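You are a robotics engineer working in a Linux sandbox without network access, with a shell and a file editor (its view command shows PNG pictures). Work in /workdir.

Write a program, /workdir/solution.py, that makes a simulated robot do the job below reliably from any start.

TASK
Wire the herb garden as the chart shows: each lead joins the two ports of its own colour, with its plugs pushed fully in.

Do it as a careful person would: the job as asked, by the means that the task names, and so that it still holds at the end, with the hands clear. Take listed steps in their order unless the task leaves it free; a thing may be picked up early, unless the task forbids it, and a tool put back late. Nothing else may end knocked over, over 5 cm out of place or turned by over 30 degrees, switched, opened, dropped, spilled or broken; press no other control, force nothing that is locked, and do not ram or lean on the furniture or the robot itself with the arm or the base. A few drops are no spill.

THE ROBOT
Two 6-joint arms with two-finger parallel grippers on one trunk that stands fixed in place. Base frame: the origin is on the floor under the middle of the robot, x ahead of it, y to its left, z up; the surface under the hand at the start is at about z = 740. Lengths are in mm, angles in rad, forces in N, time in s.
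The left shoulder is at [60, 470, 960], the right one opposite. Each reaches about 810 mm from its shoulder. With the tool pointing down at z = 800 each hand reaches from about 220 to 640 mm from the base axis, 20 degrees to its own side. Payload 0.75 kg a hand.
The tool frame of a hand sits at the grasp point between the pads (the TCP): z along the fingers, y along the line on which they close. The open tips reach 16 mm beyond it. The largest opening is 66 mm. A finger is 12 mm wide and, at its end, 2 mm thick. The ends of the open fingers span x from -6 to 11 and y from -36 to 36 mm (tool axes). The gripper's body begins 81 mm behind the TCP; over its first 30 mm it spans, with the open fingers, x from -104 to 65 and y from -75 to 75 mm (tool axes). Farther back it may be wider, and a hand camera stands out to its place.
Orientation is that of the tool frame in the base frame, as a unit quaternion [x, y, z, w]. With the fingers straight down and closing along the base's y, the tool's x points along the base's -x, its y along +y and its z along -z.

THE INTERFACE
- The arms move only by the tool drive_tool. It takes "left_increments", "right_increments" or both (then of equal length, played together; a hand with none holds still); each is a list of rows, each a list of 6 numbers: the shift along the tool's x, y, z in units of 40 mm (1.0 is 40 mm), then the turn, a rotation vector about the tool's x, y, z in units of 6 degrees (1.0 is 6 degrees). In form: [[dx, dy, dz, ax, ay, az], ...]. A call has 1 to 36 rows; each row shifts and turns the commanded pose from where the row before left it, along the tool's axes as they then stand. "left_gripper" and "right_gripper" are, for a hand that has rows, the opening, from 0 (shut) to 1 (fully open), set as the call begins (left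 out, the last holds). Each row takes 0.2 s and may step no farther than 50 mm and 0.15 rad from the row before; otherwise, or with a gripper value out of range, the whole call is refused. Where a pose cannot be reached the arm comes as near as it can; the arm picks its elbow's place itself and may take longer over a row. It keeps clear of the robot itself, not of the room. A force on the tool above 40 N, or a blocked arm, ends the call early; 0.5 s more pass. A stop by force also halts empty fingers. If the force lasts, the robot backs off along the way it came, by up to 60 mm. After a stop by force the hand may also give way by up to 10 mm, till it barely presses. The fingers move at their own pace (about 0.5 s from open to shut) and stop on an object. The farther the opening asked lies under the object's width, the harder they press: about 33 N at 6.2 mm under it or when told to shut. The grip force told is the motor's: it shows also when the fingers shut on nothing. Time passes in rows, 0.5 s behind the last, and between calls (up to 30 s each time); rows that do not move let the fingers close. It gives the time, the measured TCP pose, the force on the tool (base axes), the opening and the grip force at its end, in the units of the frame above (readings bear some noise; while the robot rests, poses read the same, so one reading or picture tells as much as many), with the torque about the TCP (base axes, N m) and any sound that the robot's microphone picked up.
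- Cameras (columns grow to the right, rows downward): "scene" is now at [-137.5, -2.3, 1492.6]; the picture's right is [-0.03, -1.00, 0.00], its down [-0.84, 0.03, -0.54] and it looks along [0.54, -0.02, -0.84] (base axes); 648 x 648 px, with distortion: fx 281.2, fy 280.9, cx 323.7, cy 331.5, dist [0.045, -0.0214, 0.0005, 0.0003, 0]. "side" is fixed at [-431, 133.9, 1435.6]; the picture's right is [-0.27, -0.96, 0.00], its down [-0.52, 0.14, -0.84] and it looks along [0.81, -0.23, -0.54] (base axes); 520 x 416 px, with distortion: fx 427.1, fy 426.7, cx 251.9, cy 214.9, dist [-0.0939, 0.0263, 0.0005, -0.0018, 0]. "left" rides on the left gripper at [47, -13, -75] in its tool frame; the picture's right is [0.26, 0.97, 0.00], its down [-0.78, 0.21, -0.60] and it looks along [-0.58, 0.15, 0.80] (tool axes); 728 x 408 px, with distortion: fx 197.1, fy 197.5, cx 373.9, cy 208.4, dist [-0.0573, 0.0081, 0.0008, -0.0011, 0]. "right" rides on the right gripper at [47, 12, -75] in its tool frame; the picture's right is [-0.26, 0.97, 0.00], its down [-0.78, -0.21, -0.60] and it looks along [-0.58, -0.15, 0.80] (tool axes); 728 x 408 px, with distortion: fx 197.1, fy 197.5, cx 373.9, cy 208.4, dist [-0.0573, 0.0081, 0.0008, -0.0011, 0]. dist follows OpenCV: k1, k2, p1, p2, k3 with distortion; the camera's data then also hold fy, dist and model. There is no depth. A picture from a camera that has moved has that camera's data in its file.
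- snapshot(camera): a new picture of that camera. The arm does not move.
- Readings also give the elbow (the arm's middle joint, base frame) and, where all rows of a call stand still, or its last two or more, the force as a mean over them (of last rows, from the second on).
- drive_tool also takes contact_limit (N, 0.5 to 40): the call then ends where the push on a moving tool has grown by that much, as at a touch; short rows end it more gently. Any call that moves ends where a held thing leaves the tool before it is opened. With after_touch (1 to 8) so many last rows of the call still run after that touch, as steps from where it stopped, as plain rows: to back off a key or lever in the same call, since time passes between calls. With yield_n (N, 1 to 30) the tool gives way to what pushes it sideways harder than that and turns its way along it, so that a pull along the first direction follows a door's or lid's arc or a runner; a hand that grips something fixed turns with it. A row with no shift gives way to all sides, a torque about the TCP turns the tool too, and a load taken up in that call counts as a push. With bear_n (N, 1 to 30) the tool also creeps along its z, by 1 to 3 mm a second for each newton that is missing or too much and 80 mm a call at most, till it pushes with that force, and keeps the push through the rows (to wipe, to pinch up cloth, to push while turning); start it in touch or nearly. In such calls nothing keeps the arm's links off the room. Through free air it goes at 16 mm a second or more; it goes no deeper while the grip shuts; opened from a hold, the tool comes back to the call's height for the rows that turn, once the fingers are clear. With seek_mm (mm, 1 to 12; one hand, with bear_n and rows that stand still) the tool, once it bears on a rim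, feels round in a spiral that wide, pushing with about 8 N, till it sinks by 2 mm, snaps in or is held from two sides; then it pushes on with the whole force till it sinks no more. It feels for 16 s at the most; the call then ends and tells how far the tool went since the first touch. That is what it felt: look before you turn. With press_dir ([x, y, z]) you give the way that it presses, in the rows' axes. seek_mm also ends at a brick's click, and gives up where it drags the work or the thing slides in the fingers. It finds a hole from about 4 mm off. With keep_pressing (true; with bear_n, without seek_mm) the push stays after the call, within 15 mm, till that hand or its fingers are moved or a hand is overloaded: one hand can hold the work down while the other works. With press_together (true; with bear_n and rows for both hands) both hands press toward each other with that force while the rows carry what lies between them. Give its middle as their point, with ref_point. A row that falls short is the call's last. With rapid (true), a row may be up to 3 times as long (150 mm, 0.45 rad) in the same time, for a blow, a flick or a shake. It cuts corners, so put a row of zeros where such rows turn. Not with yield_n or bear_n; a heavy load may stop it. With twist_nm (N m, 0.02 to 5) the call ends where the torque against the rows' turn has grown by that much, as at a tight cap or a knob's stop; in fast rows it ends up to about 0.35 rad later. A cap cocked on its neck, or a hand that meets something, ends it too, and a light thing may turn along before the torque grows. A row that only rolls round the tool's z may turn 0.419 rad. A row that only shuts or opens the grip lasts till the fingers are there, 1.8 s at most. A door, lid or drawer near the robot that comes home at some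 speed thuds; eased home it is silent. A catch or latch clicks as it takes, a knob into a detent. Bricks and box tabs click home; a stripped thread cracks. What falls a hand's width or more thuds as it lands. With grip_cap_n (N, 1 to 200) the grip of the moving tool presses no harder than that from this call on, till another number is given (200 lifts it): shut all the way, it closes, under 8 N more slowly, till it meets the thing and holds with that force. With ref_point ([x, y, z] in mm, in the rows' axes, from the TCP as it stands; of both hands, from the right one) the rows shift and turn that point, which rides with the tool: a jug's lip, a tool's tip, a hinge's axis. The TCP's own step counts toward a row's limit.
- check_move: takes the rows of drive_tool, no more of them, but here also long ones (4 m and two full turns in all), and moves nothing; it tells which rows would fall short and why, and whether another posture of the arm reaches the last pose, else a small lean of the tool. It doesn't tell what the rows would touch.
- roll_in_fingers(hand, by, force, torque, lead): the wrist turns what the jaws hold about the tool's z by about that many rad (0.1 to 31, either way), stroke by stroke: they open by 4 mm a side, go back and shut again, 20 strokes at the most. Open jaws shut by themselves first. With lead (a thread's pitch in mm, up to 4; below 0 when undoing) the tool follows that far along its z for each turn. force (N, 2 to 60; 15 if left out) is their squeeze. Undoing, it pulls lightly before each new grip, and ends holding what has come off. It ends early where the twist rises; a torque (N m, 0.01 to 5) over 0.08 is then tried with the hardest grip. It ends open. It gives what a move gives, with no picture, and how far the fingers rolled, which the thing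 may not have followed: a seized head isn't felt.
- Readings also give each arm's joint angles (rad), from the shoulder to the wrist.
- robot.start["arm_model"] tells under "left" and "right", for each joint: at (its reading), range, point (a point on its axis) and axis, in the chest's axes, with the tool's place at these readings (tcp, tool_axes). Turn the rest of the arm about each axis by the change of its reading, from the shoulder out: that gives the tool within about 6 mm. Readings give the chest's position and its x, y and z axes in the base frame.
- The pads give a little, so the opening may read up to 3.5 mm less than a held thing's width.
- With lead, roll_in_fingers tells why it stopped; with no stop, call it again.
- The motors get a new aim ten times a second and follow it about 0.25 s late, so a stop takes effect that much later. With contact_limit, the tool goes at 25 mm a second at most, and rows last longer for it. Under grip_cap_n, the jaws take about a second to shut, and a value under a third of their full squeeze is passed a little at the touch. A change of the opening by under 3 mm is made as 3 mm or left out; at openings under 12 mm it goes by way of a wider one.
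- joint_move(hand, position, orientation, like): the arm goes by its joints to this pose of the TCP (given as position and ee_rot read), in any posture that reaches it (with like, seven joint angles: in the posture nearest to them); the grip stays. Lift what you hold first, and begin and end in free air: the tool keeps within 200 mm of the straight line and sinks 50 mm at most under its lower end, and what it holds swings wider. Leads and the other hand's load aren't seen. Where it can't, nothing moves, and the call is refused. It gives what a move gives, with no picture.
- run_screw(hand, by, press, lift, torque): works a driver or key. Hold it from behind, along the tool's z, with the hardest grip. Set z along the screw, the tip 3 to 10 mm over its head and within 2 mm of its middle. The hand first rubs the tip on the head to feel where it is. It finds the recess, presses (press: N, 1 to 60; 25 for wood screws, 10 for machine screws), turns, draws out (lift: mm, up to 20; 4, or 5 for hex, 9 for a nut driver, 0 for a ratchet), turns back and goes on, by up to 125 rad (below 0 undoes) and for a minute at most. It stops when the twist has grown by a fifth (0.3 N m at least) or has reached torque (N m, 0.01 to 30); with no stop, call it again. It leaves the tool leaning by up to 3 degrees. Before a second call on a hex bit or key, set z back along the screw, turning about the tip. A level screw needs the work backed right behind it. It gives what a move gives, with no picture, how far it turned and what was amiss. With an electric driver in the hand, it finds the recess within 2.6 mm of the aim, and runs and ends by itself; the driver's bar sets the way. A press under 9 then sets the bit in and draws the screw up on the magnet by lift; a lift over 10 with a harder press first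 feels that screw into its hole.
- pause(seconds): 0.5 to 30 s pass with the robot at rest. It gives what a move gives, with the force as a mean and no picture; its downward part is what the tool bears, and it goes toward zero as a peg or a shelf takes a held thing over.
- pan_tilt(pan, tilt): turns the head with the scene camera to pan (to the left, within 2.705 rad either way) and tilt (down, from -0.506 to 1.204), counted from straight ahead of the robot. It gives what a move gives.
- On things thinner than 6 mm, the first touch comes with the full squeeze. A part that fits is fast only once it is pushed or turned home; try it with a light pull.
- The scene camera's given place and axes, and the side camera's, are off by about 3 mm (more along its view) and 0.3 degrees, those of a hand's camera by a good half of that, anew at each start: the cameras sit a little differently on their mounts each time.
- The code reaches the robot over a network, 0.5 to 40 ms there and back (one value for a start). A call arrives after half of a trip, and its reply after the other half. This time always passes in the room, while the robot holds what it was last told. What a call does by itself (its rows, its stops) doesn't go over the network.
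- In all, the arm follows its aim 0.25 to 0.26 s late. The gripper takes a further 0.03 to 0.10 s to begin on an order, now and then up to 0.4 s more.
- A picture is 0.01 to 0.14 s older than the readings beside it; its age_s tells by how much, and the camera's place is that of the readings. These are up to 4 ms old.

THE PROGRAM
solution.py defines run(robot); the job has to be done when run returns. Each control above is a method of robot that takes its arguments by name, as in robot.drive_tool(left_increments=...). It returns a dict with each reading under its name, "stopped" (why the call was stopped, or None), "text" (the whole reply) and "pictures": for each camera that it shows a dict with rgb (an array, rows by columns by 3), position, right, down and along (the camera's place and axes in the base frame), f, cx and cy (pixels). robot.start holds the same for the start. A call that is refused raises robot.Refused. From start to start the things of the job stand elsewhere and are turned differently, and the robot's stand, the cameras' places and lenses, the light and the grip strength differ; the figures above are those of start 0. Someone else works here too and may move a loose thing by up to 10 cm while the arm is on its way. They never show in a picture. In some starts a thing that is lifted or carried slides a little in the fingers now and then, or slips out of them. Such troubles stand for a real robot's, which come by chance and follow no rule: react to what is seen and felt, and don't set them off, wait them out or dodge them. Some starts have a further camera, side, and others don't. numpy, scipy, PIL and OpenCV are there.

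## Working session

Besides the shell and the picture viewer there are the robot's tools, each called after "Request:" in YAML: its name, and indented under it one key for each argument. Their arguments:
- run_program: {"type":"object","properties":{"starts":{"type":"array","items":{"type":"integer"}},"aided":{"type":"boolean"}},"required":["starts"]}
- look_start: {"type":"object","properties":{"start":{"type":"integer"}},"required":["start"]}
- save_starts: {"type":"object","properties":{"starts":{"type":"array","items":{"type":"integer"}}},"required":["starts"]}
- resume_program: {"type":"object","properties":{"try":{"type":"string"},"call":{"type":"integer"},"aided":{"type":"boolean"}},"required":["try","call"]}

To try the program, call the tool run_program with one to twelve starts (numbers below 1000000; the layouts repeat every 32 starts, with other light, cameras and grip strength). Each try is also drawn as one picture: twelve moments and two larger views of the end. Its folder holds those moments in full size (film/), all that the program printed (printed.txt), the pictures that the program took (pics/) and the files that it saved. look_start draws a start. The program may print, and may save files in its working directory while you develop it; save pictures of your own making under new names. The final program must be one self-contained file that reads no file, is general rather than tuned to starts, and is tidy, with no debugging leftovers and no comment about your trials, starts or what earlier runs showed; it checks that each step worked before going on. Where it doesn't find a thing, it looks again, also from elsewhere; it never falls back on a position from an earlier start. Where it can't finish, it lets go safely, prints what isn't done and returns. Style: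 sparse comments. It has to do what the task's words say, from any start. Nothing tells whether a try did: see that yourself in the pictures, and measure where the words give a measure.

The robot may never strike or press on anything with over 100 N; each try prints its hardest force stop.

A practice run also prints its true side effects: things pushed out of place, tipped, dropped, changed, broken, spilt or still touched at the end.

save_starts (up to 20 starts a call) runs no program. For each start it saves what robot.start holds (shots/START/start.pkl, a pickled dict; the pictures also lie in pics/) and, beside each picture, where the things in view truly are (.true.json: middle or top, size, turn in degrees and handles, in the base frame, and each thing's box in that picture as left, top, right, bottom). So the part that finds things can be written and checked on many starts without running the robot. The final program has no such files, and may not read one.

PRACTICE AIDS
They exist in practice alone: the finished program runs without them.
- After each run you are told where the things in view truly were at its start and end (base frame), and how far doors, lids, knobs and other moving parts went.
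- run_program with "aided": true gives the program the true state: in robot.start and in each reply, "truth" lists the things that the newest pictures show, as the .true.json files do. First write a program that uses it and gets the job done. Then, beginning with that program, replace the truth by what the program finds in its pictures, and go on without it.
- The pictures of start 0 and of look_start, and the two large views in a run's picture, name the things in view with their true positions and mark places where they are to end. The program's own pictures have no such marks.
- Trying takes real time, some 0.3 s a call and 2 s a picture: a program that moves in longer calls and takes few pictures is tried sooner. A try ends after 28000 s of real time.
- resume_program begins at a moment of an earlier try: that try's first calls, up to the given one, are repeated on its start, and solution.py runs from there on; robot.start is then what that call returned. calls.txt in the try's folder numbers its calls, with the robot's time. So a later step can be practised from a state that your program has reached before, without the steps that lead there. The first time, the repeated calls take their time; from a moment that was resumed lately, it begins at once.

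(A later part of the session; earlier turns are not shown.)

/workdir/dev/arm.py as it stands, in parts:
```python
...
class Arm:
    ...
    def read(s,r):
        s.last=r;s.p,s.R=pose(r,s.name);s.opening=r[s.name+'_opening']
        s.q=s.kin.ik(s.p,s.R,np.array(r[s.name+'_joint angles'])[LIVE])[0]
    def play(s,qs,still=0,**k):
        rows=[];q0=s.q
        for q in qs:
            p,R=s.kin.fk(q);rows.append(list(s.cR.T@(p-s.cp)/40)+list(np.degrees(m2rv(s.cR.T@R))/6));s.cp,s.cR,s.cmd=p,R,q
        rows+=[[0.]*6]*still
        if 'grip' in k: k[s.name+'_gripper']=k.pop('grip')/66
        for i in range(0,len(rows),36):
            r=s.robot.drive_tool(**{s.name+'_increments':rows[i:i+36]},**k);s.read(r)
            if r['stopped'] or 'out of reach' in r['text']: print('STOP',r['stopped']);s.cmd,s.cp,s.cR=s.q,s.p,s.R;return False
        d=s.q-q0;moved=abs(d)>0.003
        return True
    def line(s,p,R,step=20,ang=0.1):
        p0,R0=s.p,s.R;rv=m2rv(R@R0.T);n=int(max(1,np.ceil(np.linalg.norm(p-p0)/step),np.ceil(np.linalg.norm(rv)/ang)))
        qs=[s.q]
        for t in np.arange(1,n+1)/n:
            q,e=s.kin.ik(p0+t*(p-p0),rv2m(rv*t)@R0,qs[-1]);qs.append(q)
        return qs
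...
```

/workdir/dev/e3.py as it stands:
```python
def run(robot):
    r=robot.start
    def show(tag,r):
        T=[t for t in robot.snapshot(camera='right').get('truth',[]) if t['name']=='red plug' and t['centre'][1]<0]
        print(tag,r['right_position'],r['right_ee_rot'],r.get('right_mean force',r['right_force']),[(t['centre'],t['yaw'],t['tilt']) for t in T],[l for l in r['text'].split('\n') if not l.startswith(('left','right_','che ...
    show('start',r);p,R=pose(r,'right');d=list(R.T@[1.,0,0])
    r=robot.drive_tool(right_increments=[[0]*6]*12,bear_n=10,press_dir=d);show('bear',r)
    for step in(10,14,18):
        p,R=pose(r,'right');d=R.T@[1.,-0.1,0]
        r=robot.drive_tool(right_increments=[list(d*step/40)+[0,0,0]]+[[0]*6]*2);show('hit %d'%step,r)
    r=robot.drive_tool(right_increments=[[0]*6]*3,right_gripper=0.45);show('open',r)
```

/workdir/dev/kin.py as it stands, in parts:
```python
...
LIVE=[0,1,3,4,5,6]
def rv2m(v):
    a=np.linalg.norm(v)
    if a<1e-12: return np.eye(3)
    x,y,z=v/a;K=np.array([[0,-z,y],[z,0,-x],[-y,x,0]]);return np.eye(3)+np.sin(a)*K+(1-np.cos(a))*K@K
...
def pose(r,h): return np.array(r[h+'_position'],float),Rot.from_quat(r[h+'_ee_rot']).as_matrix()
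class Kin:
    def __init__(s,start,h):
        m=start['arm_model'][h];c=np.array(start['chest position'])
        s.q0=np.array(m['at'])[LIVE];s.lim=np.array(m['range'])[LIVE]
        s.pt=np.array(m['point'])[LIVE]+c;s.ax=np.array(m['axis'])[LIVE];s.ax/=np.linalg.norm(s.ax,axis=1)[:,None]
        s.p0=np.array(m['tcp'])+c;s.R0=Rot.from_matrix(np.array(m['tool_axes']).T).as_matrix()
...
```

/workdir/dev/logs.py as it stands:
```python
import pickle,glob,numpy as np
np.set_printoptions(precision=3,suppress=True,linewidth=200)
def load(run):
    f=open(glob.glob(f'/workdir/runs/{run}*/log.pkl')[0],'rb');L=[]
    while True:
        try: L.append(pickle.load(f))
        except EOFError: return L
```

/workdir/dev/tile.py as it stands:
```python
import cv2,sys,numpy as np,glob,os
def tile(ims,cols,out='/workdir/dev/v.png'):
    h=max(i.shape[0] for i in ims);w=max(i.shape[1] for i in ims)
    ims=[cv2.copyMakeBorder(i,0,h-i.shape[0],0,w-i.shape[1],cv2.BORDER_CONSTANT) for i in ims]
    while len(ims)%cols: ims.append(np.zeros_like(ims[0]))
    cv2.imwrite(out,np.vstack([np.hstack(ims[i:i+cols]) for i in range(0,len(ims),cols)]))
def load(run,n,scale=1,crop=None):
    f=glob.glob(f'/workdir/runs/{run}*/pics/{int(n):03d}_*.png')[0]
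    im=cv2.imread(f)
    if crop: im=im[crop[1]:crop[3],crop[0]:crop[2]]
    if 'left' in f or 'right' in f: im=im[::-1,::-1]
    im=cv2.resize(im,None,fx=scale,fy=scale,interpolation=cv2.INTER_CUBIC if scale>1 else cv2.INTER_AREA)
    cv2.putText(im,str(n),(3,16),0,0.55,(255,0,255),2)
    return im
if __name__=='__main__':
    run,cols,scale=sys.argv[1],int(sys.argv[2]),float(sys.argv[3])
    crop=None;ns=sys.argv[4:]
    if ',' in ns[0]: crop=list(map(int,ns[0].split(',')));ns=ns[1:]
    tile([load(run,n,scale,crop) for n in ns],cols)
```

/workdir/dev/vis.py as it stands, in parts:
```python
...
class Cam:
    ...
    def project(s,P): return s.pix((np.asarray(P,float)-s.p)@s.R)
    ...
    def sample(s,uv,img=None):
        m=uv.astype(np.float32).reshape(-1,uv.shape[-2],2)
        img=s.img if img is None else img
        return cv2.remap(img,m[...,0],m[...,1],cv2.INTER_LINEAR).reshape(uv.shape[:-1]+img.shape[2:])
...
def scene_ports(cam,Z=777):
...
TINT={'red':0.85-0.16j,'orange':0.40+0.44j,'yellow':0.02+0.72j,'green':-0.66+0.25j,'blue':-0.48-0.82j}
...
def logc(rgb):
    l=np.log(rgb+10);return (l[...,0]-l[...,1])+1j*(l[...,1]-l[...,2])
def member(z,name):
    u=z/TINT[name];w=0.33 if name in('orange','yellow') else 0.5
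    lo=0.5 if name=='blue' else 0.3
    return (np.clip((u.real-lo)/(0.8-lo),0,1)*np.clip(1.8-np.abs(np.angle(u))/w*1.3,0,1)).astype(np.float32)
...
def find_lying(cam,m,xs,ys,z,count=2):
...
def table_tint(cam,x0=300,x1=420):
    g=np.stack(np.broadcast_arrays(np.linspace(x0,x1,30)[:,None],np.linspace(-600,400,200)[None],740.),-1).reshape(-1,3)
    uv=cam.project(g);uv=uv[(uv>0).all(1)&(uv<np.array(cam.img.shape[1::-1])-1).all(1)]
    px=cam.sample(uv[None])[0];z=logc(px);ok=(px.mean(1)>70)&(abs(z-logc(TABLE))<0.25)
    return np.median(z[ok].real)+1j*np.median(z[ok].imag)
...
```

View /workdir/dev/v.png

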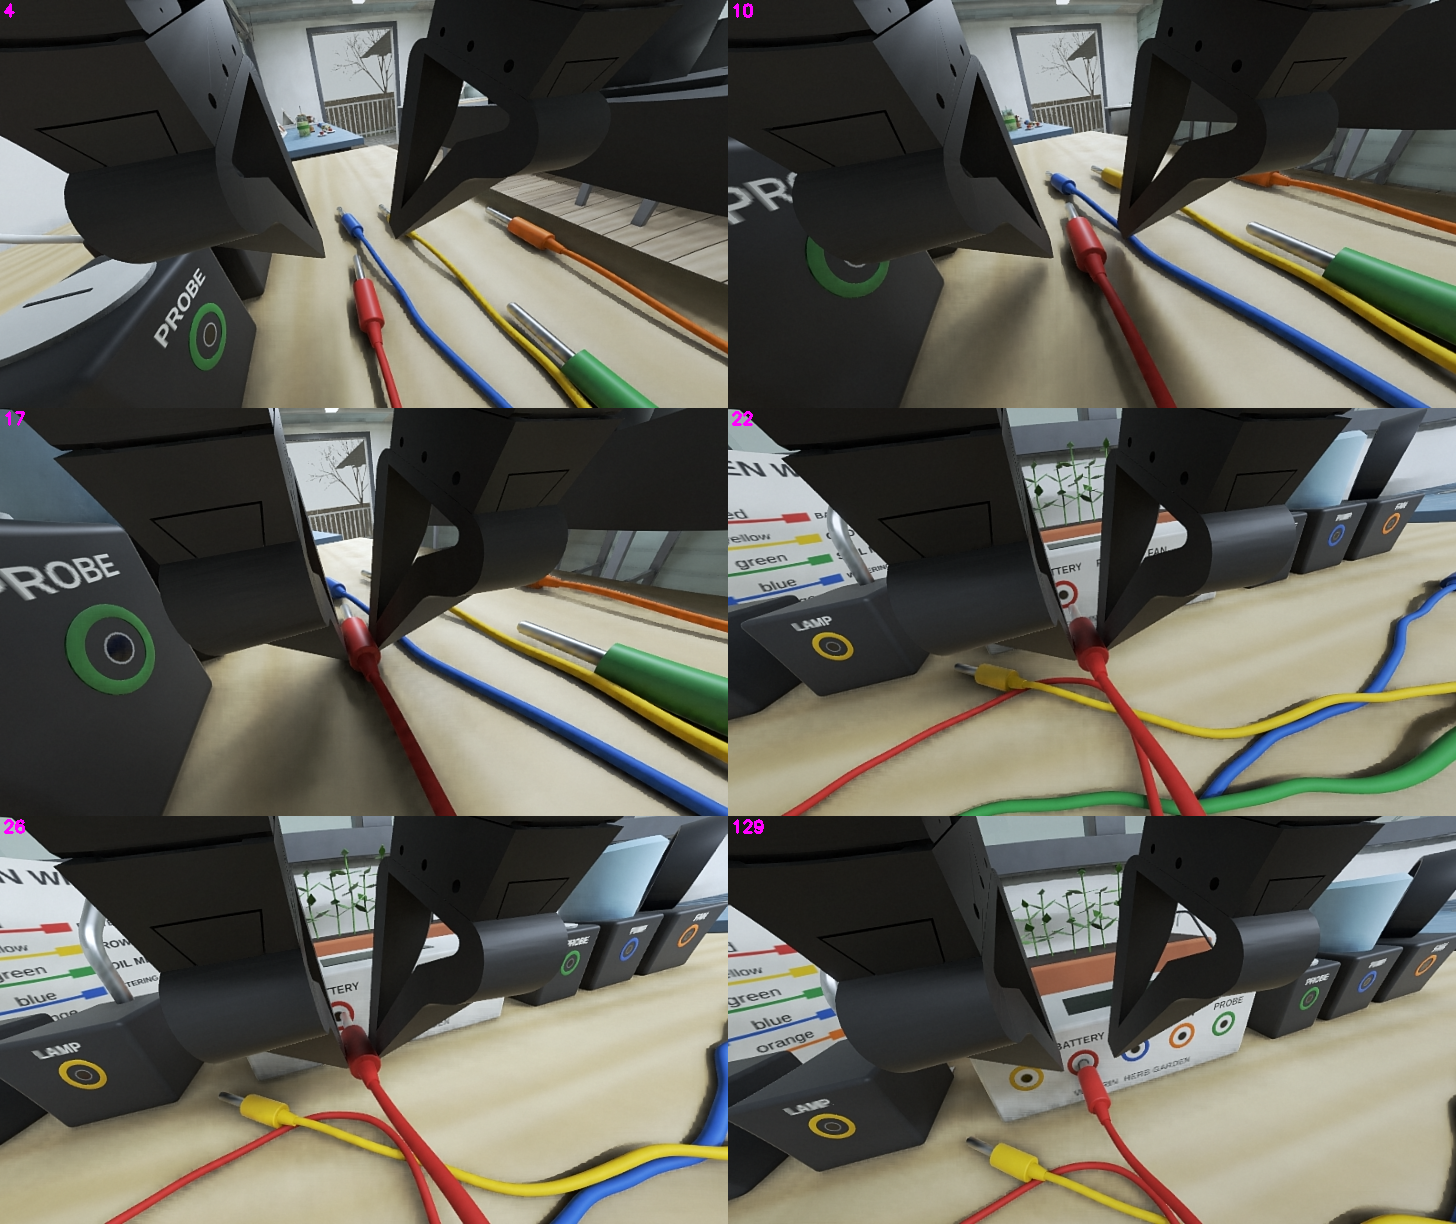

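```bash
cd /workdir/dev; cat > b1.py <<'E'
import pickle,json,numpy as np
from vis import *
np.set_printoptions(precision=1,suppress=True,linewidth=200)
out={}
for s in range(32):
    st=pickle.load(open(f'../shots/{s}/start.pkl','rb'));cam=Cam(st['pictures']['scene'])
    P=scene_ports(cam,782);xs=np.array([p[0] for v in P.values() for p in v]);face=np.median(xs)
    yred=sorted(p[1] for p in P['red'])
    T=json.load(open(f'../shots/{s}/pics/000_scene.true.json'))['things']
    pl=[t for t in T if t['name'].endswith('plug')]
    d=[]
    for t in pl:
        a=np.radians(t['yaw']+90);c=np.array(t['centre'])-10*np.array([np.cos(a),np.sin(a),0]);d.append((face-c[0],c[1],t['name'][0]))
    d.sort()
    ch=[t for t in T if 'chart' in t['name']]
    print(s,face,np.array(yred),len(pl),' '.join('%s%.0f@%.0f'%(n,a,b) for a,b,n in d[:3]),'| far %.0f'%d[-1][0],'y %.0f %.0f'%(min(x[1] for x in d),max(x[1] for x in d)),ch and ch[0]['centre'],np.array(st['chest position']),np.array(st['head pan, tilt'])*10)
E
python3 b1.py
```

```text
0 448.0 [-107.  199.] 10 y16@-36 r62@-359 r72@220 | far 203 y -450 240 [] [  0.1   0.1 960.2] [-0.3 10. ]
1 558.0 [-90.5  -6.5] 10 r48@-225 b101@-528 y103@-321 | far 190 y -528 353 [] [  0.1   0.1 960.1] [-0.4  8.1]
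2 514.0 [ -8. 304.] 10 r51@-274 r85@307 y127@60 | far 238 y -494 332 [715.0, 423.0, 865.0] [  0.1  -0.1 960.1] [-1.3 10.1]
3 558.0 [-59. 250.] 10 r50@-314 b52@75 y104@7 | far 223 y -501 276 [] [  0.1   0.1 960.1] [-2.1  9.9]
4 510.0 [ -5. 304.] 10 r56@-267 y107@134 y115@-271 | far 199 y -424 309 [] [ -0.    0.  960.2] [-1.4  9.8]
5 514.0 [ -5.  305.5] 10 b57@-422 r73@305 y117@-282 | far 182 y -422 305 [] [  0.1  -0.1 959.9] [-1.4 10.3]
6 505.0 [-56.  251.5] 10 r27@304 r31@-278 g44@229 | far 224 y -432 304 [] [  0.1  -0.  960. ] [-0.9 10.2]
7 510.0 [-116.   191.5] 10 r57@228 r62@-354 y87@30 | far 167 y -452 256 [] [  0.    0.2 960.1] [-0.9  8.2]
8 502.0 [ -6.5 301. ] 10 b42@59 r55@373 r60@-209 | far 204 y -487 373 [] [ -0.1   0.2 960. ] [-1.1  8.8]
9 558.0 [ 44.5 355. ] 10 r64@-227 b92@-365 g118@269 | far 246 y -365 348 [] [ -0.1  -0.  960. ] [-0.4 10.4]
10 462.0 [-111.5  200.5] 10 y25@-453 r40@-298 o57@-420 | far 153 y -601 284 [] [  0.1  -0.  960. ] [-1.9  9.8]
11 508.0 [ -8. 301.] 10 r40@-262 y81@-332 r97@317 | far 196 y -500 317 [] [  0.1  -0.1 960.2] [-1.2 10.1]
12 566.0 [ -9.5 304. ] 10 r47@-306 b102@-531 r114@272 | far 240 y -531 276 [] [  0.1  -0.1 960. ] [-0.3  9.9]
13 508.0 [ -2.  308.5] 10 g36@-163 g37@253 r73@-252 | far 195 y -456 329 [] [ -0.   0. 960.] [-1.2  8.6]
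14 510.0 [ -3.5 308.5] 10 g40@304 g52@-115 y72@150 | far 193 y -493 432 [] [ -0.1  -0.1 959.8] [-0.4  7.5]
15 558.0 [-56. 253.] 10 r34@-371 g35@-250 g48@170 | far 240 y -539 329 [] [  0.1   0.1 960. ] [-1.3  9.8]
16 504.0 [ -6.5 304. ] 10 y34@137 y35@-268 r65@240 | far 214 y -372 388 [] [  0.1  -0.  960. ] [ 0.3 10.1]
17 508.0 [ -6.5 304. ] 10 y41@123 r51@-295 r63@271 | far 271 y -443 271 [] [  0.1   0.1 960.1] [-1.2  8.6]
18 500.0 [-95.  -12.5] 10 r34@-321 r36@261 o76@-414 | far 218 y -460 261 [] [ -0.1  -0.  960. ] [-1.9 10.9]
19 514.0 [ -5.  305.5] 10 r49@-340 r69@241 o96@377 | far 192 y -388 377 [] [ -0.1   0.1 960. ] [-0.6 10.6]
20 555.0 [-57.5 251.5] 10 r44@-247 y52@110 r75@334 | far 183 y -467 334 [] [  0.  -0. 960.] [-1.5  7.8]
21 556.0 [-57.5 251.5] 10 b24@60 r44@281 r62@-301 | far 212 y -515 281 [] [ -0.   -0.  959.9] [-2.4  9.2]
22 558.0 [ 44.5 355. ] 10 y30@252 y30@-153 r65@-318 | far 221 y -318 372 [] [ -0.1   0.  959.9] [-0.8  9.5]
23 512.0 [ -5.  305.5] 10 r69@-283 y97@122 b100@-423 | far 255 y -423 339 [] [  0.1  -0.  960.1] [-0.3  9.4]
24 508.0 [ -9.5 299.5] 10 r29@-350 r41@232 g49@-154 | far 197 y -476 358 [] [ -0.2   0.  960. ] [-0.7  8.8]
25 510.0 [ -8. 301.] 10 b54@77 r59@-199 o74@-436 | far 170 y -464 398 [] [ -0.   -0.1 960. ] [-1.2  8.2]
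26 556.0 [ -9.5 299.5] 10 y51@116 r54@-318 y94@-285 | far 232 y -413 259 [] [  0.    0.  960.3] [-0.3 10.6]
27 468.0 [-195.5 -110. ] 10 g57@-256 r62@-392 g62@164 | far 206 y -566 183 [] [ -0.1  -0.1 960. ] [-3.2 10.3]
28 458.0 [-108.5  200.5] 10 y43@-372 y45@33 r59@159 | far 231 y -539 174 [] [ -0.1   0.2 960.1] [-3.3 11.1]
29 554.0 [ 41.5 350.5] 10 y29@-352 r46@448 r83@-133 | far 205 y -438 448 [] [ -0.1  -0.  960.1] [-0.3  9.3]
30 558.0 [-189.5 -105.5] 10 y14@-66 g22@-193 r76@-284 | far 213 y -552 298 [] [  0.2   0.1 959.8] [-1.6  9.3]
31 502.0 [ -9.5 298. ] 10 r33@-199 r42@383 y92@-311 | far 223 y -426 383 [] [  0.   -0.1 959.9] [-1.1 11. ]
```

```bash
cd /workdir/dev; cat > b2.py <<'E'
import pickle,cv2,numpy as np
from vis import *
from tile import tile
ims=[]
for s in (0,3,7,12):
    st=pickle.load(open(f'../shots/{s}/start.pkl','rb'));cam=Cam(st['pictures']['scene'])
    xs=np.arange(800,100,-1.);ys=np.arange(750,-850,-1.)
    G=np.stack(np.broadcast_arrays(xs[:,None],ys[None],745.),-1)
    im=cam.sample(cam.project(G))[...,::-1].astype(np.uint8).copy()
    for x in range(200,800,100): cv2.putText(im,str(x),(0,800-x),0,0.6,(255,0,255),2);cv2.line(im,(0,800-x),(60,800-x),(255,0,255))
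    for y in range(-800,800,100): cv2.putText(im,str(y),(750-y,690),0,0.6,(255,0,255),2);cv2.line(im,(750-y,660),(750-y,700),(255,0,255))
    ims.append(cv2.resize(im,None,fx=0.6,fy=0.6,interpolation=cv2.INTER_AREA))
tile(ims,2)
E
python3 b2.py
```

```text
(no output)
```

View /workdir/dev/v.png

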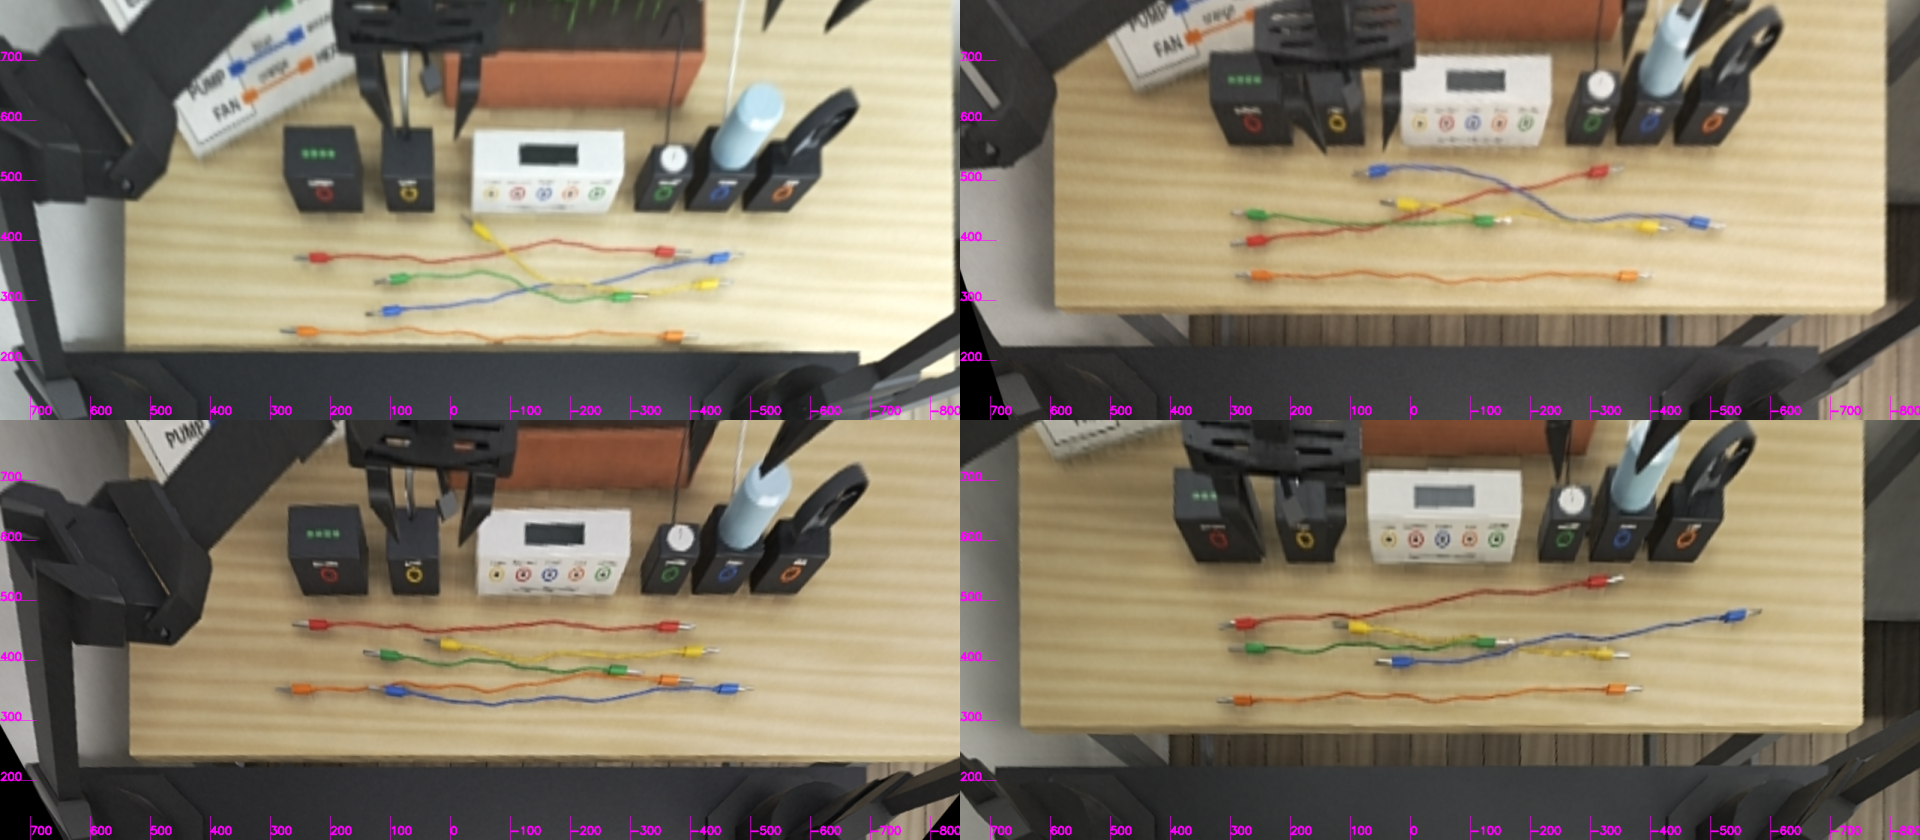

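```bash
cd /workdir/dev; cat > b3.py <<'E'
import pickle,json,numpy as np,time
from vis import *
np.set_printoptions(precision=1,suppress=True,linewidth=200)
FACE=[455,555,505,555,505,505,505,505,505,555,455,505,555,505,505,555,505,505,505,505,555,555,555,505,505,505,555,455,455,555,555,505]
E=[]
for s in range(32):
    st=pickle.load(open(f'../shots/{s}/start.pkl','rb'));cam=Cam(st['pictures']['scene']);face=FACE[s]
    z=logc(cam.img)-table_tint(cam,face-220,face-30)
    T=json.load(open(f'../shots/{s}/pics/000_scene.true.json'))['things'];o=[];t0=time.time()
    for n in TINT:
        m=member(z,n);F=find_lying(cam,m,np.arange(face-275,face-5,2.),np.arange(-700,560,2.),747,3)
        tr=[]
        for t in T:
            if t['name']==n+' plug':
                a=np.radians(t['yaw']+90);a=np.array([np.cos(a),np.sin(a),0]);tr.append((np.array(t['centre']),a))
        w=''
        for sc,c,a in F:
            j=np.argmin([np.linalg.norm(c-t[0]) for t in tr]);e=c+10*a-tr[j][0];ang=np.degrees(np.arccos(min(1,abs(a@tr[j][1]))))
            if np.linalg.norm(c-tr[j][0])<25: w+=' %.2f(%.0f,%.0f)'%(sc,np.linalg.norm(e),ang);E.append((sc,*e[:2],ang))
            else: w+=' [%.2f]'%sc
        o.append(n[0]+w)
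    print(s,' | '.join(o))
print(time.time()-t0)
E
python3 b3.py
```

```text
0 r 0.87(7,1) 0.75(7,0) | o 1.08(7,0) 1.03(9,4) [0.18] | y 1.01(6,2) 0.84(6,3) | g 0.85(7,2) 0.82(7,0) | b 0.59(22,22) 0.48(5,12)
1 r 0.90(7,3) 0.83(4,3) | o 1.08(7,0) 0.81(5,2) | y 0.98(4,3) 0.91(5,3) | g 0.78(5,13) 0.77(7,0) | b 0.85(3,6) 0.80(5,6)
2 r 1.08(8,1) 1.03(10,2) | o 1.22(6,3) 1.08(6,2) [0.42] | y 1.08(8,1) 1.08(6,0) | g 1.01(7,3) 1.01(7,0) | b 0.90(11,0) 0.89(7,6)
3 r 0.97(3,2) 0.85(4,1) | o 1.11(3,0) 0.84(3,1) [0.27] | y 1.00(3,4) 0.92(4,1) | g 0.87(4,1) 0.81(2,6) | b 0.63(5,20) 0.55(5,1)
4 r 0.95(4,1) 0.87(7,2) | o 1.02(5,2) 0.91(2,2) [0.37] | y 1.06(6,1) 1.04(6,2) | g 0.90(7,4) 0.79(7,4) | b 0.72(5,1) 0.62(8,10)
5 r 1.06(9,1) 0.99(10,0) | o 1.21(9,4) 0.93(10,1) [0.45] | y 1.09(6,4) 1.05(9,1) [0.42] | g 0.97(10,4) 0.94(8,3) | b 0.74(13,12) 0.73(6,6)
6 r 1.09(4,0) 1.01(3,1) | o 1.17(3,4) 0.95(6,2) [0.36] | y 1.07(4,4) 1.04(2,2) | g 0.96(4,1) 0.92(3,2) | b 0.74(3,9) 0.72(24,4)
7 r 1.11(8,0) 1.11(12,1) | o 1.23(9,2) 1.12(9,2) [0.55] | y 1.10(11,3) 1.08(10,4) [0.31] | g 0.96(9,3) 0.92(13,4) | b 1.01(9,3) 0.97(13,0)
8 r 1.01(5,5) 0.89(5,1) | o 1.14(3,1) 1.06(4,0) [0.31] | y 1.01(2,2) 0.96(4,4) | g 0.83(3,1) 0.80(3,3) | b 0.70(3,5) 0.68(5,9)
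9 r 0.99(8,1) 0.84(3,2) | o 1.15(8,5) 0.78(5,4) [0.33] | y 1.06(5,1) 1.05(5,2) | g 0.98(8,2) 0.92(4,3) | b 0.67(18,19) 0.52(24,18)
10 r 0.96(5,2) 0.73(8,3) | o 1.12(5,0) 0.88(18,10) [0.25] | y 0.97(7,6) 0.85(7,0) [0.33] | g 0.85(6,4) 0.83(8,5) | b 0.41(25,9) 0.31(10,19)
11 r 1.06(4,1) 1.06(2,0) | o 1.22(2,1) 1.00(2,2) [0.46] | y 1.12(3,1) 1.07(1,2) | g 0.93(1,0) 0.91(2,1) | b 0.87(3,6) 0.83(3,4)
12 r 1.09(12,4) 1.03(8,2) | o 1.16(7,1) 1.14(4,3) [0.50] | y 1.07(6,0) 0.89(6,1) [0.38] | g 0.98(8,0) 0.97(7,4) | b 0.96(7,2) 0.90(15,7)
13 r 1.09(8,1) 0.99(7,2) | o 1.21(7,3) 0.96(7,1) [0.54] | y 1.12(5,1) 1.07(7,5) [0.23] | g 0.99(8,3) 0.88(7,1) | b 0.91(7,5) 0.88(8,6)
14 r 1.18(9,3) 1.14(4,2) [0.32] | o 1.27(9,0) 1.24(6,1) [0.54] | y 1.16(8,2) 1.12(5,1) [0.52] | g 1.17(11,2) 1.03(7,2) | b 1.07(6,2) 0.99(5,1)
15 r 1.01(4,3) 0.97(3,3) | o 1.23(5,1) 0.74(4,3) [0.62] | y 1.05(3,5) 1.03(3,6) [0.30] | g 0.99(5,1) 0.93(4,7) | b 0.67(4,8) 0.31(23,4)
16 r 1.10(4,0) 1.08(1,1) | o 1.28(6,1) 1.16(3,1) [0.61] | y 1.18(2,1) 1.08(2,5) [0.56] | g 1.04(2,0) 0.98(6,4) | b 0.98(3,4) 0.94(1,3)
17 r 1.06(5,2) 0.93(5,3) | o 1.22(2,0) 0.73(3,1) [0.40] | y 1.05(2,4) 1.00(4,2) | g 1.03(2,14) 1.02(3,0) | b 0.82(3,6) 0.53(19,11)
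18 r 1.02(4,1) 0.98(6,0) | o 1.13(6,4) 0.98(7,2) [0.30] | y 1.03(5,0) 0.97(6,3) [0.42] | g 0.92(4,1) 0.87(6,1) | b 0.83(4,6) 0.74(20,6)
19 r 1.02(13,3) 1.00(9,4) | o 1.16(11,4) 1.06(7,0) [0.59] | y 0.99(8,1) 0.96(13,82) [0.29] | g 0.97(7,1) 0.70(14,7) | b 0.91(10,1) 0.69(7,1)
20 r 0.95(3,1) 0.74(3,3) | o 1.09(2,3) 0.88(2,25) [0.40] | y 1.00(3,0) 0.95(1,6) | g 0.86(2,5) 0.85(3,3) | b 0.80(1,0) 0.68(2,11)
21 r 1.12(1,1) 1.00(2,2) | o 1.19(1,0) 0.97(1,1) [0.42] | y 1.11(2,4) 1.06(2,0) | g 1.00(1,1) 0.94(1,0) | b 0.85(3,1) 0.81(2,2)
22 r 1.03(3,2) 0.96(6,1) | o 1.20(6,3) 1.05(3,1) [0.43] | y 1.03(7,5) 0.97(4,9) [0.50] | g 0.97(7,2) 0.95(5,3) | b 0.92(4,4) 0.78(9,7)
23 r 1.15(6,1) 1.14(8,3) [0.43] | o 1.25(8,0) 1.16(5,0) [0.57] | y 1.21(7,0) 1.20(8,4) [0.59] | g 1.02(9,2) 1.01(5,0) | b 1.01(8,1) 1.00(6,0)
24 r 0.99(5,4) 0.95(3,2) | o 1.09(4,5) 1.02(3,1) | y 1.03(3,2) 0.99(2,0) | g 0.84(4,4) 0.80(3,2) | b 0.80(4,1) 0.75(3,2)
25 r 1.07(7,4) 0.94(5,0) | o 1.10(6,2) 0.94(4,1) [0.53] | y 0.95(3,5) 0.91(7,3) [0.28] | g 0.97(5,0) 0.86(4,2) | b 0.90(4,2) 0.80(5,2)
26 r 1.06(2,0) 1.02(2,5) | o 1.21(4,6) 1.05(2,5) [0.48] | y 1.17(2,1) 1.02(1,4) | g 1.00(3,23) 0.97(2,6) | b 0.96(1,3) 0.94(1,2)
27 r 1.00(13,4) 0.92(12,0) | o 1.14(11,3) 0.74(8,2) [0.28] | y 1.05(10,10) 0.95(12,4) [0.54] | g 0.88(16,5) 0.86(14,4) | b 0.82(15,9) 0.60(12,2)
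28 r 1.00(7,6) 0.75(1,5) | o 1.15(4,0) 0.73(1,1) | y 1.00(4,1) 0.94(2,0) | g 0.91(5,2) 0.83(1,1) | b 0.57(5,16) 0.53(22,19)
29 r 1.09(2,7) 0.86(3,1) | o 1.26(3,1) 1.06(2,3) [0.56] | y 1.11(1,1) 1.06(2,3) [0.32] | g 1.07(1,0) 1.03(3,2) | b 0.92(1,0) 0.78(3,1)
30 r 1.02(2,2) 0.91(3,1) | o 1.14(1,1) 1.03(4,2) | y 1.02(5,0) 1.02(2,5) | g 0.86(1,5) 0.83(3,3) | b 0.82(4,4) 0.80(7,12)
31 r 1.08(3,1) 1.01(2,0) | o 1.22(4,1) 1.07(4,3) [0.34] | y 1.01(2,1) 0.94(8,81) | g 0.93(2,0) 0.91(3,1) | b 0.90(2,9) 0.79(27,2)
0.14417290687561035
```

```bash
cd /workdir/dev; cat > b4.py <<'E'
from logs import *
from kin import *
def Rz(a): c,s=np.cos(a),np.sin(a);return np.array([[c,-s,0],[s,c,0],[0,0,1]])
def Ry(a): c,s=np.cos(a),np.sin(a);return np.array([[c,0,s],[0,1,0],[-s,0,c]])
class K2:
    def __init__(s,start,h):
        m=start['arm_model'][h];P=np.array(m['point']);s.S=np.array(start['chest position'])+P[1]
        u,v=P[3]-P[1],P[5]-P[3];s.L=[np.linalg.norm(x) for x in(u,v,m['tcp']-P[5])];s.d=m['at'][3]-np.arccos(u@v/s.L[0]/s.L[1])
    def fk(s,q):
        A=Rz(q[0]);B=A@Ry(q[1]+q[2]);C=B@Rz(q[3]);R=C@Ry(q[4])@Rz(q[5])
        e=s.S+A@Ry(q[1]+s.d)[:,2]*s.L[0];w=e+B[:,2]*s.L[1];p=w+R[:,2]*s.L[2]
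        ax=np.array([A[:,2],A[:,1],A[:,1],B[:,2],C[:,1],R[:,2]]);pt=np.array([s.S,s.S,e,w,w,w])
        return p,R,np.vstack([np.cross(ax,p-pt).T/1000,ax.T])
    def ik(s,p,R):
        a,b,c=s.L;w=p-c*R[:,2]-s.S;bend=np.arccos(np.clip((w@w-a*a-b*b)/(2*a*b),-1,1))
        q0=np.arctan2(w[1],w[0]);up=np.arctan2(np.hypot(w[0],w[1]),w[2])-np.arctan2(b*np.sin(bend),a+b*np.cos(bend))
        M=(Rz(q0)@Ry(up+bend)).T@R
        return np.array([q0,up-s.d,bend+s.d,np.arctan2(M[1,2],M[0,2]),np.arccos(M[2,2]),np.arctan2(M[2,1],-M[2,0])])
if __name__=='__main__':
  X=[];Y=[]
  for run in('008','007','006'):
    L=load(run);st=L[0][2];k=K2(st,'right');print(k.L,k.d,K2(st,'left').L,K2(st,'left').d)
    cp,cR=pose(st,'right');E=[]
    for n,kw,r in L[1:]:
        if n=='joint_move' and kw['hand']=='right': cp,cR=np.array(kw['position'],float),Rot.from_quat(kw['orientation']).as_matrix()
        if n!='drive_tool' or 'right_increments' not in kw: continue
        for row in kw['right_increments']:
            cp=cp+cR@(np.array(row[:3])*40);cR=cR@rv2m(np.radians(np.array(row[3:])*6))
        p,R=pose(r,'right');q=k.ik(p,R);E.append(q-np.array(r['right_joint angles'])[LIVE])
        if r['stopped'] or 'out of reach' in r['text']: cp,cR=p,R;continue
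        J=k.fk(q)[2];tau=J.T@np.r_[r['right_force'],r['right_wrist_torque']]
        if run=='008': X.append(k.ik(cp,cR)-q);Y.append(tau)
    print(run,np.abs(E).max(0)*1000,np.median(np.abs(E),0)*1000)
  X,Y=np.array(X),np.array(Y)
  import matplotlib;matplotlib.use('Agg');import matplotlib.pyplot as plt
  f,ax=plt.subplots(2,3,figsize=(13,7))
  for j in range(6):
    c=np.polyfit(X[:,j],Y[:,j],1);print(j,c,np.std(Y[:,j]-np.polyval(c,X[:,j])));ax.flat[j].plot(X[:,j]*1000,Y[:,j],'.');ax.flat[j].grid()
  plt.tight_layout();plt.savefig('v.png',dpi=80)
E
python3 b4.py; tail -22 ../runs/008_start0/printed.txt | cut -c1-200
```

```text
[np.float64(305.89895390471673), np.float64(299.93951056838114), np.float64(199.81106075490416)] 0.19587346661351557 [np.float64(305.8369500240283), np.float64(300.0236157371616), np.float64(199.72415978043318)] 0.19614166383240628
008 [1.506 2.07  3.135 5.322 3.375 7.65 ] [0.548 0.547 0.879 1.581 0.974 2.683]
[np.float64(305.89895390471673), np.float64(299.93951056838114), np.float64(199.81106075490416)] 0.19587346661351557 [np.float64(305.8369500240283), np.float64(300.0236157371616), np.float64(199.72415978043318)] 0.19614166383240628
007 [2.095 2.026 3.278 6.673 3.413 8.353] [0.52  0.638 0.91  2.217 0.895 3.049]
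[np.float64(305.89895390471673), np.float64(299.93951056838114), np.float64(199.81106075490416)] 0.19587346661351557 [np.float64(305.8369500240283), np.float64(300.0236157371616), np.float64(199.72415978043318)] 0.19614166383240628
006 [1.689 1.706 2.389 5.467 2.376 6.089] [0.387 0.791 0.422 1.698 0.836 2.663]
   held [ 4.6 -3.1 16.2] 27.7 40 tip [-34.3  -3.1  36.6] ring (array([ 456.7, -112.3,  777.2]), 27) tip-port [ 9.9 -0.2 -1.1]
(1.5, 0) pic 82 tcp [ 400.7 -109.4  794. ] open 12.5 F [-7.6, -9.8, 4.5] [([412.0, -108.0, 783.0], -95.0, 91)]
   held [ 5.  -2.7 15.9] 27.6 41 tip [-34.   -2.7  36.3] ring (array([ 456.4, -111.7,  777.5]), 31) tip-port [-8.3 -0.4  0.1]
   [-2.5 -0.9 -0.1] F-8 [-0.2  1.5  0.8] F-7 [ 2.4  1.3 -0.5] F-10 [ 5.4  0.3 -1.1] F-6 [ 7.6 -0.  -0.7] F-10
in pic 88 tcp [ 416.6 -108.9  793.3] open 12.5 F [-9.5, -10.6, 2.4] [([428.0, -108.0, 782.0], -94.0, 91)]
   held [ 5.1 -2.8 15.6] 27.8 39 tip [-33.8  -2.8  36.2] ring None tip-port [ 7.4 -0.1 -0.7]
(0, 0) pic 92 tcp [ 400.2 -112.2  794.3] open 12.5 F [-8.2, -9.8, 4.8] [([412.0, -111.0, 783.0], -97.0, 91)]
   held [ 5.1 -2.8 15.5] 28.0 38 tip [-33.8  -2.8  36.2] ring (array([ 456. , -111.9,  777.8]), 24) tip-port [-8.9 -3.4  0.7]
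   [-3.1 -1.9  0.7] F-8 [ 0.5 -1.9  0.5] F-8 [ 1.8 -0.4  0.6] F-8 [ 4.   0.  -0.7] F-10 [ 7.6  0.  -0.6] F-10
in pic 98 tcp [ 416.7 -108.9  793.2] open 12.5 F [-10.5, -10.0, 1.5] [([428.0, -108.0, 782.0], -95.0, 91)]
   held [ 5.1 -2.8 15.9] 27.8 38 tip [-33.9  -2.8  36.4] ring None tip-port [ 7.7  0.  -0.8]
-11 [10.1  0.  -0.7] [-0.2 -0.  -0.1] [ -7.   8.  -5.  12. -11.  -7.] [-10.1, -11.1, 2.4] head pan, tilt: [-0.033, 1.002]
-15 [12.7  0.3 -1. ] [-0.2  0.1 -0.2] [ -9.   8.  -6.   9. -13. -10.] [-13.3, -12.1, 5.1] head pan, tilt: [-0.033, 1.002]
-19 [16.6  0.3 -0.8] [-0.2  0.1 -0.2] [ -9.   9.  -7.   9. -13. -10.] [-13.0, -13.4, 4.9] head pan, tilt: [-0.033, 1.002]
-23 [17.5  0.3 -1.2] [-0.3  0.3 -0.3] [-14.  12. -11.   5. -17. -13.] [-17.5, -13.4, 8.5] head pan, tilt: [-0.033, 1.002]
-27 [18.2  0.5 -1.3] [-0.4  0.7 -0.4] [-19.  15. -15.  -3. -22. -11.] [-26.8, -20.4, 11.6] head pan, tilt: [-0.033, 1.002]
STOP stopped in row 7 (right hand): the force on the tool passed its limit at 40 N (the readings are from after the stop); the commanded pose is now the measured one
-31 [18.4  0.3 -1.5] [-1.1  1.  -0.4] [0. 0. 0. 0. 0. 0.] [0.1, 1.8, 3.4] stopped in row 7 (right hand): the force on the tool passed 
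home pic 105 tcp [ 427.9 -108.1  793.1] open 12.5 F [0.1, 1.8, 3.4] [([439.0, -107.0, 782.0], -95.0, 91)]
   held [ 5.  -3.  16.1] 26.5 40 tip [-34.4  -3.   35.7] ring None tip-port [18.7  0.1 -0.8]
open pic 108 tcp [ 428.  -108.2  793.2] open 25.6 F [1.4, 0.6, -0.6] [([439.0, -108.0, 782.0], -90.0, 90)]
away pic 110 tcp [ 417.6 -106.7  832.3] open 25.6 F [9.0, 11.8, -7.7] [([439.0, -108.0, 782.0], -90.0, 90)]Traceback (most recent call last):
  File "/workdir/dev/b4.py", line 35, in <module>
    import matplotlib;matplotlib.use('Agg');import matplotlib.pyplot as plt
    ^^^^^^^^^^^^^^^^^
ModuleNotFoundError: No module named 'matplotlib'
```

```bash
cd /workdir/dev; python3 - <<'E'
import re
s=open('b4.py').read()
s=s[:s.index('  import matplotlib')]+'''  for j in range(6):
    c=np.polyfit(X[:,j],Y[:,j],1);print(j,c,np.std(Y[:,j]-np.polyval(c,X[:,j])),np.std(Y[:,j]))
  K=np.linalg.lstsq(np.c_[X,np.ones(len(X))],Y,rcond=None)[0];print(K.T.round(1))
  print(np.c_[X*1000,Y][-22:].round(2))
'''
open('b4.py','w').write(s)
E
python3 b4.py | tail -36; nproc; free -g | head -2
```

```text
[np.float64(305.89895390471673), np.float64(299.93951056838114), np.float64(199.81106075490416)] 0.19587346661351557 [np.float64(305.8369500240283), np.float64(300.0236157371616), np.float64(199.72415978043318)] 0.19614166383240628
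006 [1.689 1.706 2.389 5.467 2.376 6.089] [0.387 0.791 0.422 1.698 0.836 2.663]
0 [-32.788  -0.102] 0.7515931831497107 0.771692954466623
1 [-35.858   0.553] 0.7342378770636424 0.953224456182036
2 [-421.961    1.381] 1.6090123578781652 3.181073214739214
3 [-7.095  0.442] 0.47121305642962835 0.4734923751021373
4 [-80.433   0.508] 1.7980988558648199 1.8508536158676523
5 [-0.209 -0.019] 0.0686030150067815 0.06861556396490326
[[-116.6  -35.6   32.1  -39.2    4.9  -15.9    0.2]
 [ -24.   -55.2  -73.5   41.5   16.7   40.1    0.3]
 [ -97.2   82.4 -210.8    5.3  -71.2   19.8    1.2]
 [ -32.1    3.5  -32.1  -13.6  -11.9   -7.1    0.2]
 [  -8.1   70.4  -99.7  -10.9  -59.4    4.8    0.5]
 [   7.3   -0.9   -0.8   -8.8   -2.7   -8.     0. ]]
[[  1.98  11.46  -7.11   5.16  -8.83   4.01  -0.66   0.03   3.67   0.4    2.26  -0.05]
 [  1.66  10.91  -6.99   5.6   -9.23   1.28  -0.31  -0.05   3.68   0.48   2.22  -0.03]
 [  1.66  10.36  -5.85  12.01  -9.23  -7.87  -1.18   0.5    3.96   0.58   1.95   0.06]
 [ -3.47   8.36  -5.17  10.34  -9.77  -1.47  -0.46   1.2    5.19   0.76   2.37  -0.04]
 [ -1.2    8.99  -7.64   7.7   -8.1    1.92  -0.72   0.04   2.81   0.21   1.96  -0.08]
 [ -3.31   9.2   -5.02   3.52  -7.6    1.52  -0.05   0.87   4.36   0.64   1.86  -0.11]
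 [  5.77 -29.96   6.38   5.57 -13.56   0.02   0.45   1.22  -3.62  -0.41  -2.12   0.06]
 [  4.33 -29.85   7.19  13.81 -13.36  -1.65   0.51   1.54  -3.51  -0.39  -2.35   0.06]
 [ -1.55  11.74  -9.09  17.93 -14.22  -6.03  -0.54   0.07   3.85   0.47   2.42  -0.05]
 [ -3.11  11.03  -7.67  17.04 -11.06 -13.7   -0.95   0.19   3.84   0.41   2.03  -0.05]
 [ -2.     9.74  -6.02  16.72 -10.78 -12.32  -0.77   0.65   4.3    0.54   2.11  -0.05]
 [ -6.33  10.54  -7.16  16.99 -10.1  -15.03  -0.31   0.56   4.     0.54   1.82  -0.08]
 [ -7.18   8.14  -5.65  11.7  -11.13  -7.56   0.23   1.07   4.57   0.77   2.01  -0.08]
 [ -6.08   7.52  -3.96  10.8  -11.45  -5.46   0.45   1.42   4.74   0.81   1.88  -0.09]
 [ -6.98   8.04  -5.44  11.73 -11.11  -7.35  -0.09   0.99   4.63   0.69   2.01  -0.07]
 [ -9.32   8.45  -6.33   9.42 -12.56  -9.71   0.58   0.14   4.94   0.87   2.39  -0.03]
 [ -9.47   9.09  -6.69   9.36 -12.84  -9.68  -0.11   0.4    5.32   0.83   2.72   0.01]
 [-14.11  11.79 -11.17   5.09 -16.67 -12.55   1.41  -0.76   5.53   1.03   3.11  -0.05]
 [-18.7   15.16 -14.5   -3.41 -22.34 -11.39   2.31  -0.8    8.48   1.73   4.43   0.01]
 [  0.45  -6.85  -2.26   5.01  -0.53   1.46   1.01  -0.72  -1.87  -0.3   -0.72  -0.11]
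 [  0.1   -6.97  -2.35   8.43  -1.06  -5.48  -0.32   0.07  -0.33  -0.02  -0.19   0.05]
 [  4.46 -26.28   3.65   4.28  10.38  -2.47   1.15   1.66  -3.27  -0.29  -2.9   -0.05]]
2
               total        used        free      shared  buff/cache   available
Mem:               3           0           3           0           0           3
```

```bash
cd /workdir; cat dev/e2.py; cut -c1-170 runs/009_start0/printed.txt | head -70; cat dev/e3.py; cut -c1-170 runs/010_start0/printed.txt | head -40
```

```text
def run(robot):
    robot=Rec(robot);A=Arm(robot,'right');B=Arm(robot,'left');B.go([330,300,1000],DOWN)
    R=orient(0,30);A.go([380,-110,850],R);A.go([400,-110,800],R,still=3)
    q0=A.cmd.copy()
    for j,st in((0,.002),(1,.006),(2,.003),(4,.003)):
        o=[]
        for k in[1,2,3,4,5,6,5,4,3,2,1,0,-1,-2,-3,-4,-3,-2,-1,0,1,2]:
            q=q0.copy();q[j]+=k*st;A.play(list(np.linspace(A.cmd,q,3)[1:]),still=0);o.append('%d:%.1f'%(k*st*1000,(A.q[j]-q0[j])*1000))
        print(j,' '.join(o));A.play([q0],still=1)
    rng=np.random.default_rng(1);global HALF
    for ramp,half in((1,[2,16,4,2,2,2]),(4,[2,16,4,2,2,2]),(4,[3,18,6,4,3,3])):
        HALF=np.array(half)/1000;E=[]
        for t in range(4):
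            A.go([370,-110,800],R);A.go([385,-110,800],R,5)
            for k in range(5):
                p=np.array([390+4*k,-110,800])+rng.uniform(-1,1,3)*[0,1,1]
                qs=A.line(p,R,100,1);d=qs[1]-qs[0];lag=np.where(abs(d)>0.0004,A.mid+np.sign(d)*HALF,A.cmd-A.q)
                A.play(list(np.linspace(A.cmd,qs[1]+lag,ramp+1)[1:]),still=0);E.append(A.p-p)
        E=np.array(E);print(ramp,half,E.mean(0).round(2),E.std(0).round(2),abs(E).max(0).round(1))
['stopped', 'text', 'time', 'left_position', 'left_ee_rot', 'left_force', 'left_wrist_torque', 'left_opening', 'left_gripper_force', 'left_joint angles', 'left_elbow', 'r
start [421.9, -108.6, 792.8] [0.001, 0.971, -0.002, 0.241] [-13.4, -12.8, 4.3] [([434.0, -108.0, 782.0], -95.0, 91)] []
bear 8 [426.6, -108.4, 793.1] [0.002, 0.971, -0.003, 0.238] [-16.0, -13.02, 7.17] [([438.0, -108.0, 782.0], -94.0, 91)] []
bear 14 [427.3, -108.1, 793.0] [0.004, 0.972, -0.002, 0.237] [-24.06, -18.46, 11.14] [([439.0, -107.0, 782.0], -94.0, 91)] []
bear 20 [427.2, -108.1, 793.0] [0.003, 0.972, -0.007, 0.235] [-26.66, -20.56, 12.44] [([439.0, -107.0, 782.0], -95.0, 91)] ['stops so far: 1, the hardest at 40 N', 'stopp
bear 25 [428.3, -108.3, 793.1] [0.003, 0.973, -0.013, 0.228] [-13.47, -11.61, 4.72] [([440.0, -107.0, 782.0], -95.0, 91)] ['stops so far: 2, the hardest at 40 N', 'stoppe
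bear 30 [429.5, -107.9, 793.0] [0.002, 0.975, -0.02, 0.22] [-14.14, -11.31, 5.28] [([440.0, -107.0, 782.0], -96.0, 91)] ['stops so far: 3, the hardest at 40 N', 'stopped 
pull [429.4, -108.1, 792.9] [0.0, 0.975, -0.019, 0.223] [7.22, 9.87, 3.32] [([440.0, -108.0, 782.0], -97.0, 91)] ['stops so far: 3, the hardest at 40 N']
pull [429.3, -108.2, 792.9] [0.0, 0.974, -0.019, 0.224] [10.99, 10.52, 0.5] [([440.0, -108.0, 782.0], -98.0, 91)] ['stops so far: 3, the hardest at 40 N']
pull [428.7, -108.6, 793.0] [-0.002, 0.974, -0.018, 0.227] [17.98, 16.22, -3.42] [([440.0, -108.0, 781.0], -98.0, 91)] ['stops so far: 3, the hardest at 40 N']
pull [425.8, -108.6, 792.7] [0.0, 0.974, -0.018, 0.227] [16.99, 13.64, -3.49] [([437.0, -108.0, 782.0], -95.0, 91)] ['stops so far: 3, the hardest at 40 N']
pull [421.2, -108.4, 792.8] [-0.001, 0.974, -0.017, 0.226] [13.12, 11.63, -2.13] [([433.0, -108.0, 781.0], -95.0, 91)] ['stops so far: 3, the hardest at 40 N']
pull [416.5, -108.3, 791.5] [0.002, 0.975, -0.018, 0.223] [10.2, 9.51, -2.21] [([428.0, -108.0, 781.0], -107.0, 93)] ['stops so far: 3, the hardest at 40 N']
pull [410.1, -108.7, 788.6] [0.0, 0.975, -0.021, 0.22] [7.38, 8.74, -4.04] [([421.0, -108.0, 778.0], -117.0, 94)] ['stops so far: 3, the hardest at 40 N']
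def run(robot):
    r=robot.start
    def show(tag,r):
        T=[t for t in robot.snapshot(camera='right').get('truth',[]) if t['name']=='red plug' and t['centre'][1]<0]
        print(tag,r['right_position'],r['right_ee_rot'],r.get('right_mean force',r['right_force']),[(t['centre'],t['yaw'],t['tilt']) for t in T],[l for l in r['text'].split('\n') if not l.startswith(('left','right_','chest','head','time','right joints'))])
    show('start',r);p,R=pose(r,'right');d=list(R.T@[1.,0,0])
    r=robot.drive_tool(right_increments=[[0]*6]*12,bear_n=10,press_dir=d);show('bear',r)
    for step in(10,14,18):
        p,R=pose(r,'right');d=R.T@[1.,-0.1,0]
        r=robot.drive_tool(right_increments=[list(d*step/40)+[0,0,0]]+[[0]*6]*2);show('hit %d'%step,r)
    r=robot.drive_tool(right_increments=[[0]*6]*3,right_gripper=0.45);show('open',r)
start [421.9, -108.6, 792.8] [0.001, 0.971, -0.002, 0.241] [-13.4, -12.8, 4.3] [([434.0, -108.0, 782.0], -95.0, 91)] []
bear [426.7, -108.3, 793.1] [0.004, 0.971, -0.003, 0.238] [-18.12, -14.36, 8.27] [([438.0, -108.0, 782.0], -94.0, 91)] []
hit 10 [427.2, -108.1, 792.9] [0.003, 0.972, -0.006, 0.233] [-31.22, -21.56, 13.73] [([439.0, -107.0, 782.0], -97.0, 91)] ['stops so far: 1, the hardest at 40 N', 'stoppe
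hit 14 [427.8, -108.1, 793.0] [0.002, 0.974, -0.008, 0.227] [-25.93, -20.23, 8.05] [([439.0, -107.0, 782.0], -93.0, 90)] ['stops so far: 1, the hardest at 40 N']
hit 18 [432.0, -108.9, 791.6] [0.001, 0.974, -0.013, 0.225] [9.4, 10.3, 0.7] [([441.0, -108.0, 781.0], -98.0, 91)] ['stops so far: 2, the hardest at 41 N', 'stopped in ro
open [432.1, -108.9, 791.7] [0.001, 0.974, -0.013, 0.226] [1.0, 0.87, 0.48] [([441.0, -108.0, 782.0], -92.0, 90)] ['stops so far: 2, the hardest at 41 N']
```

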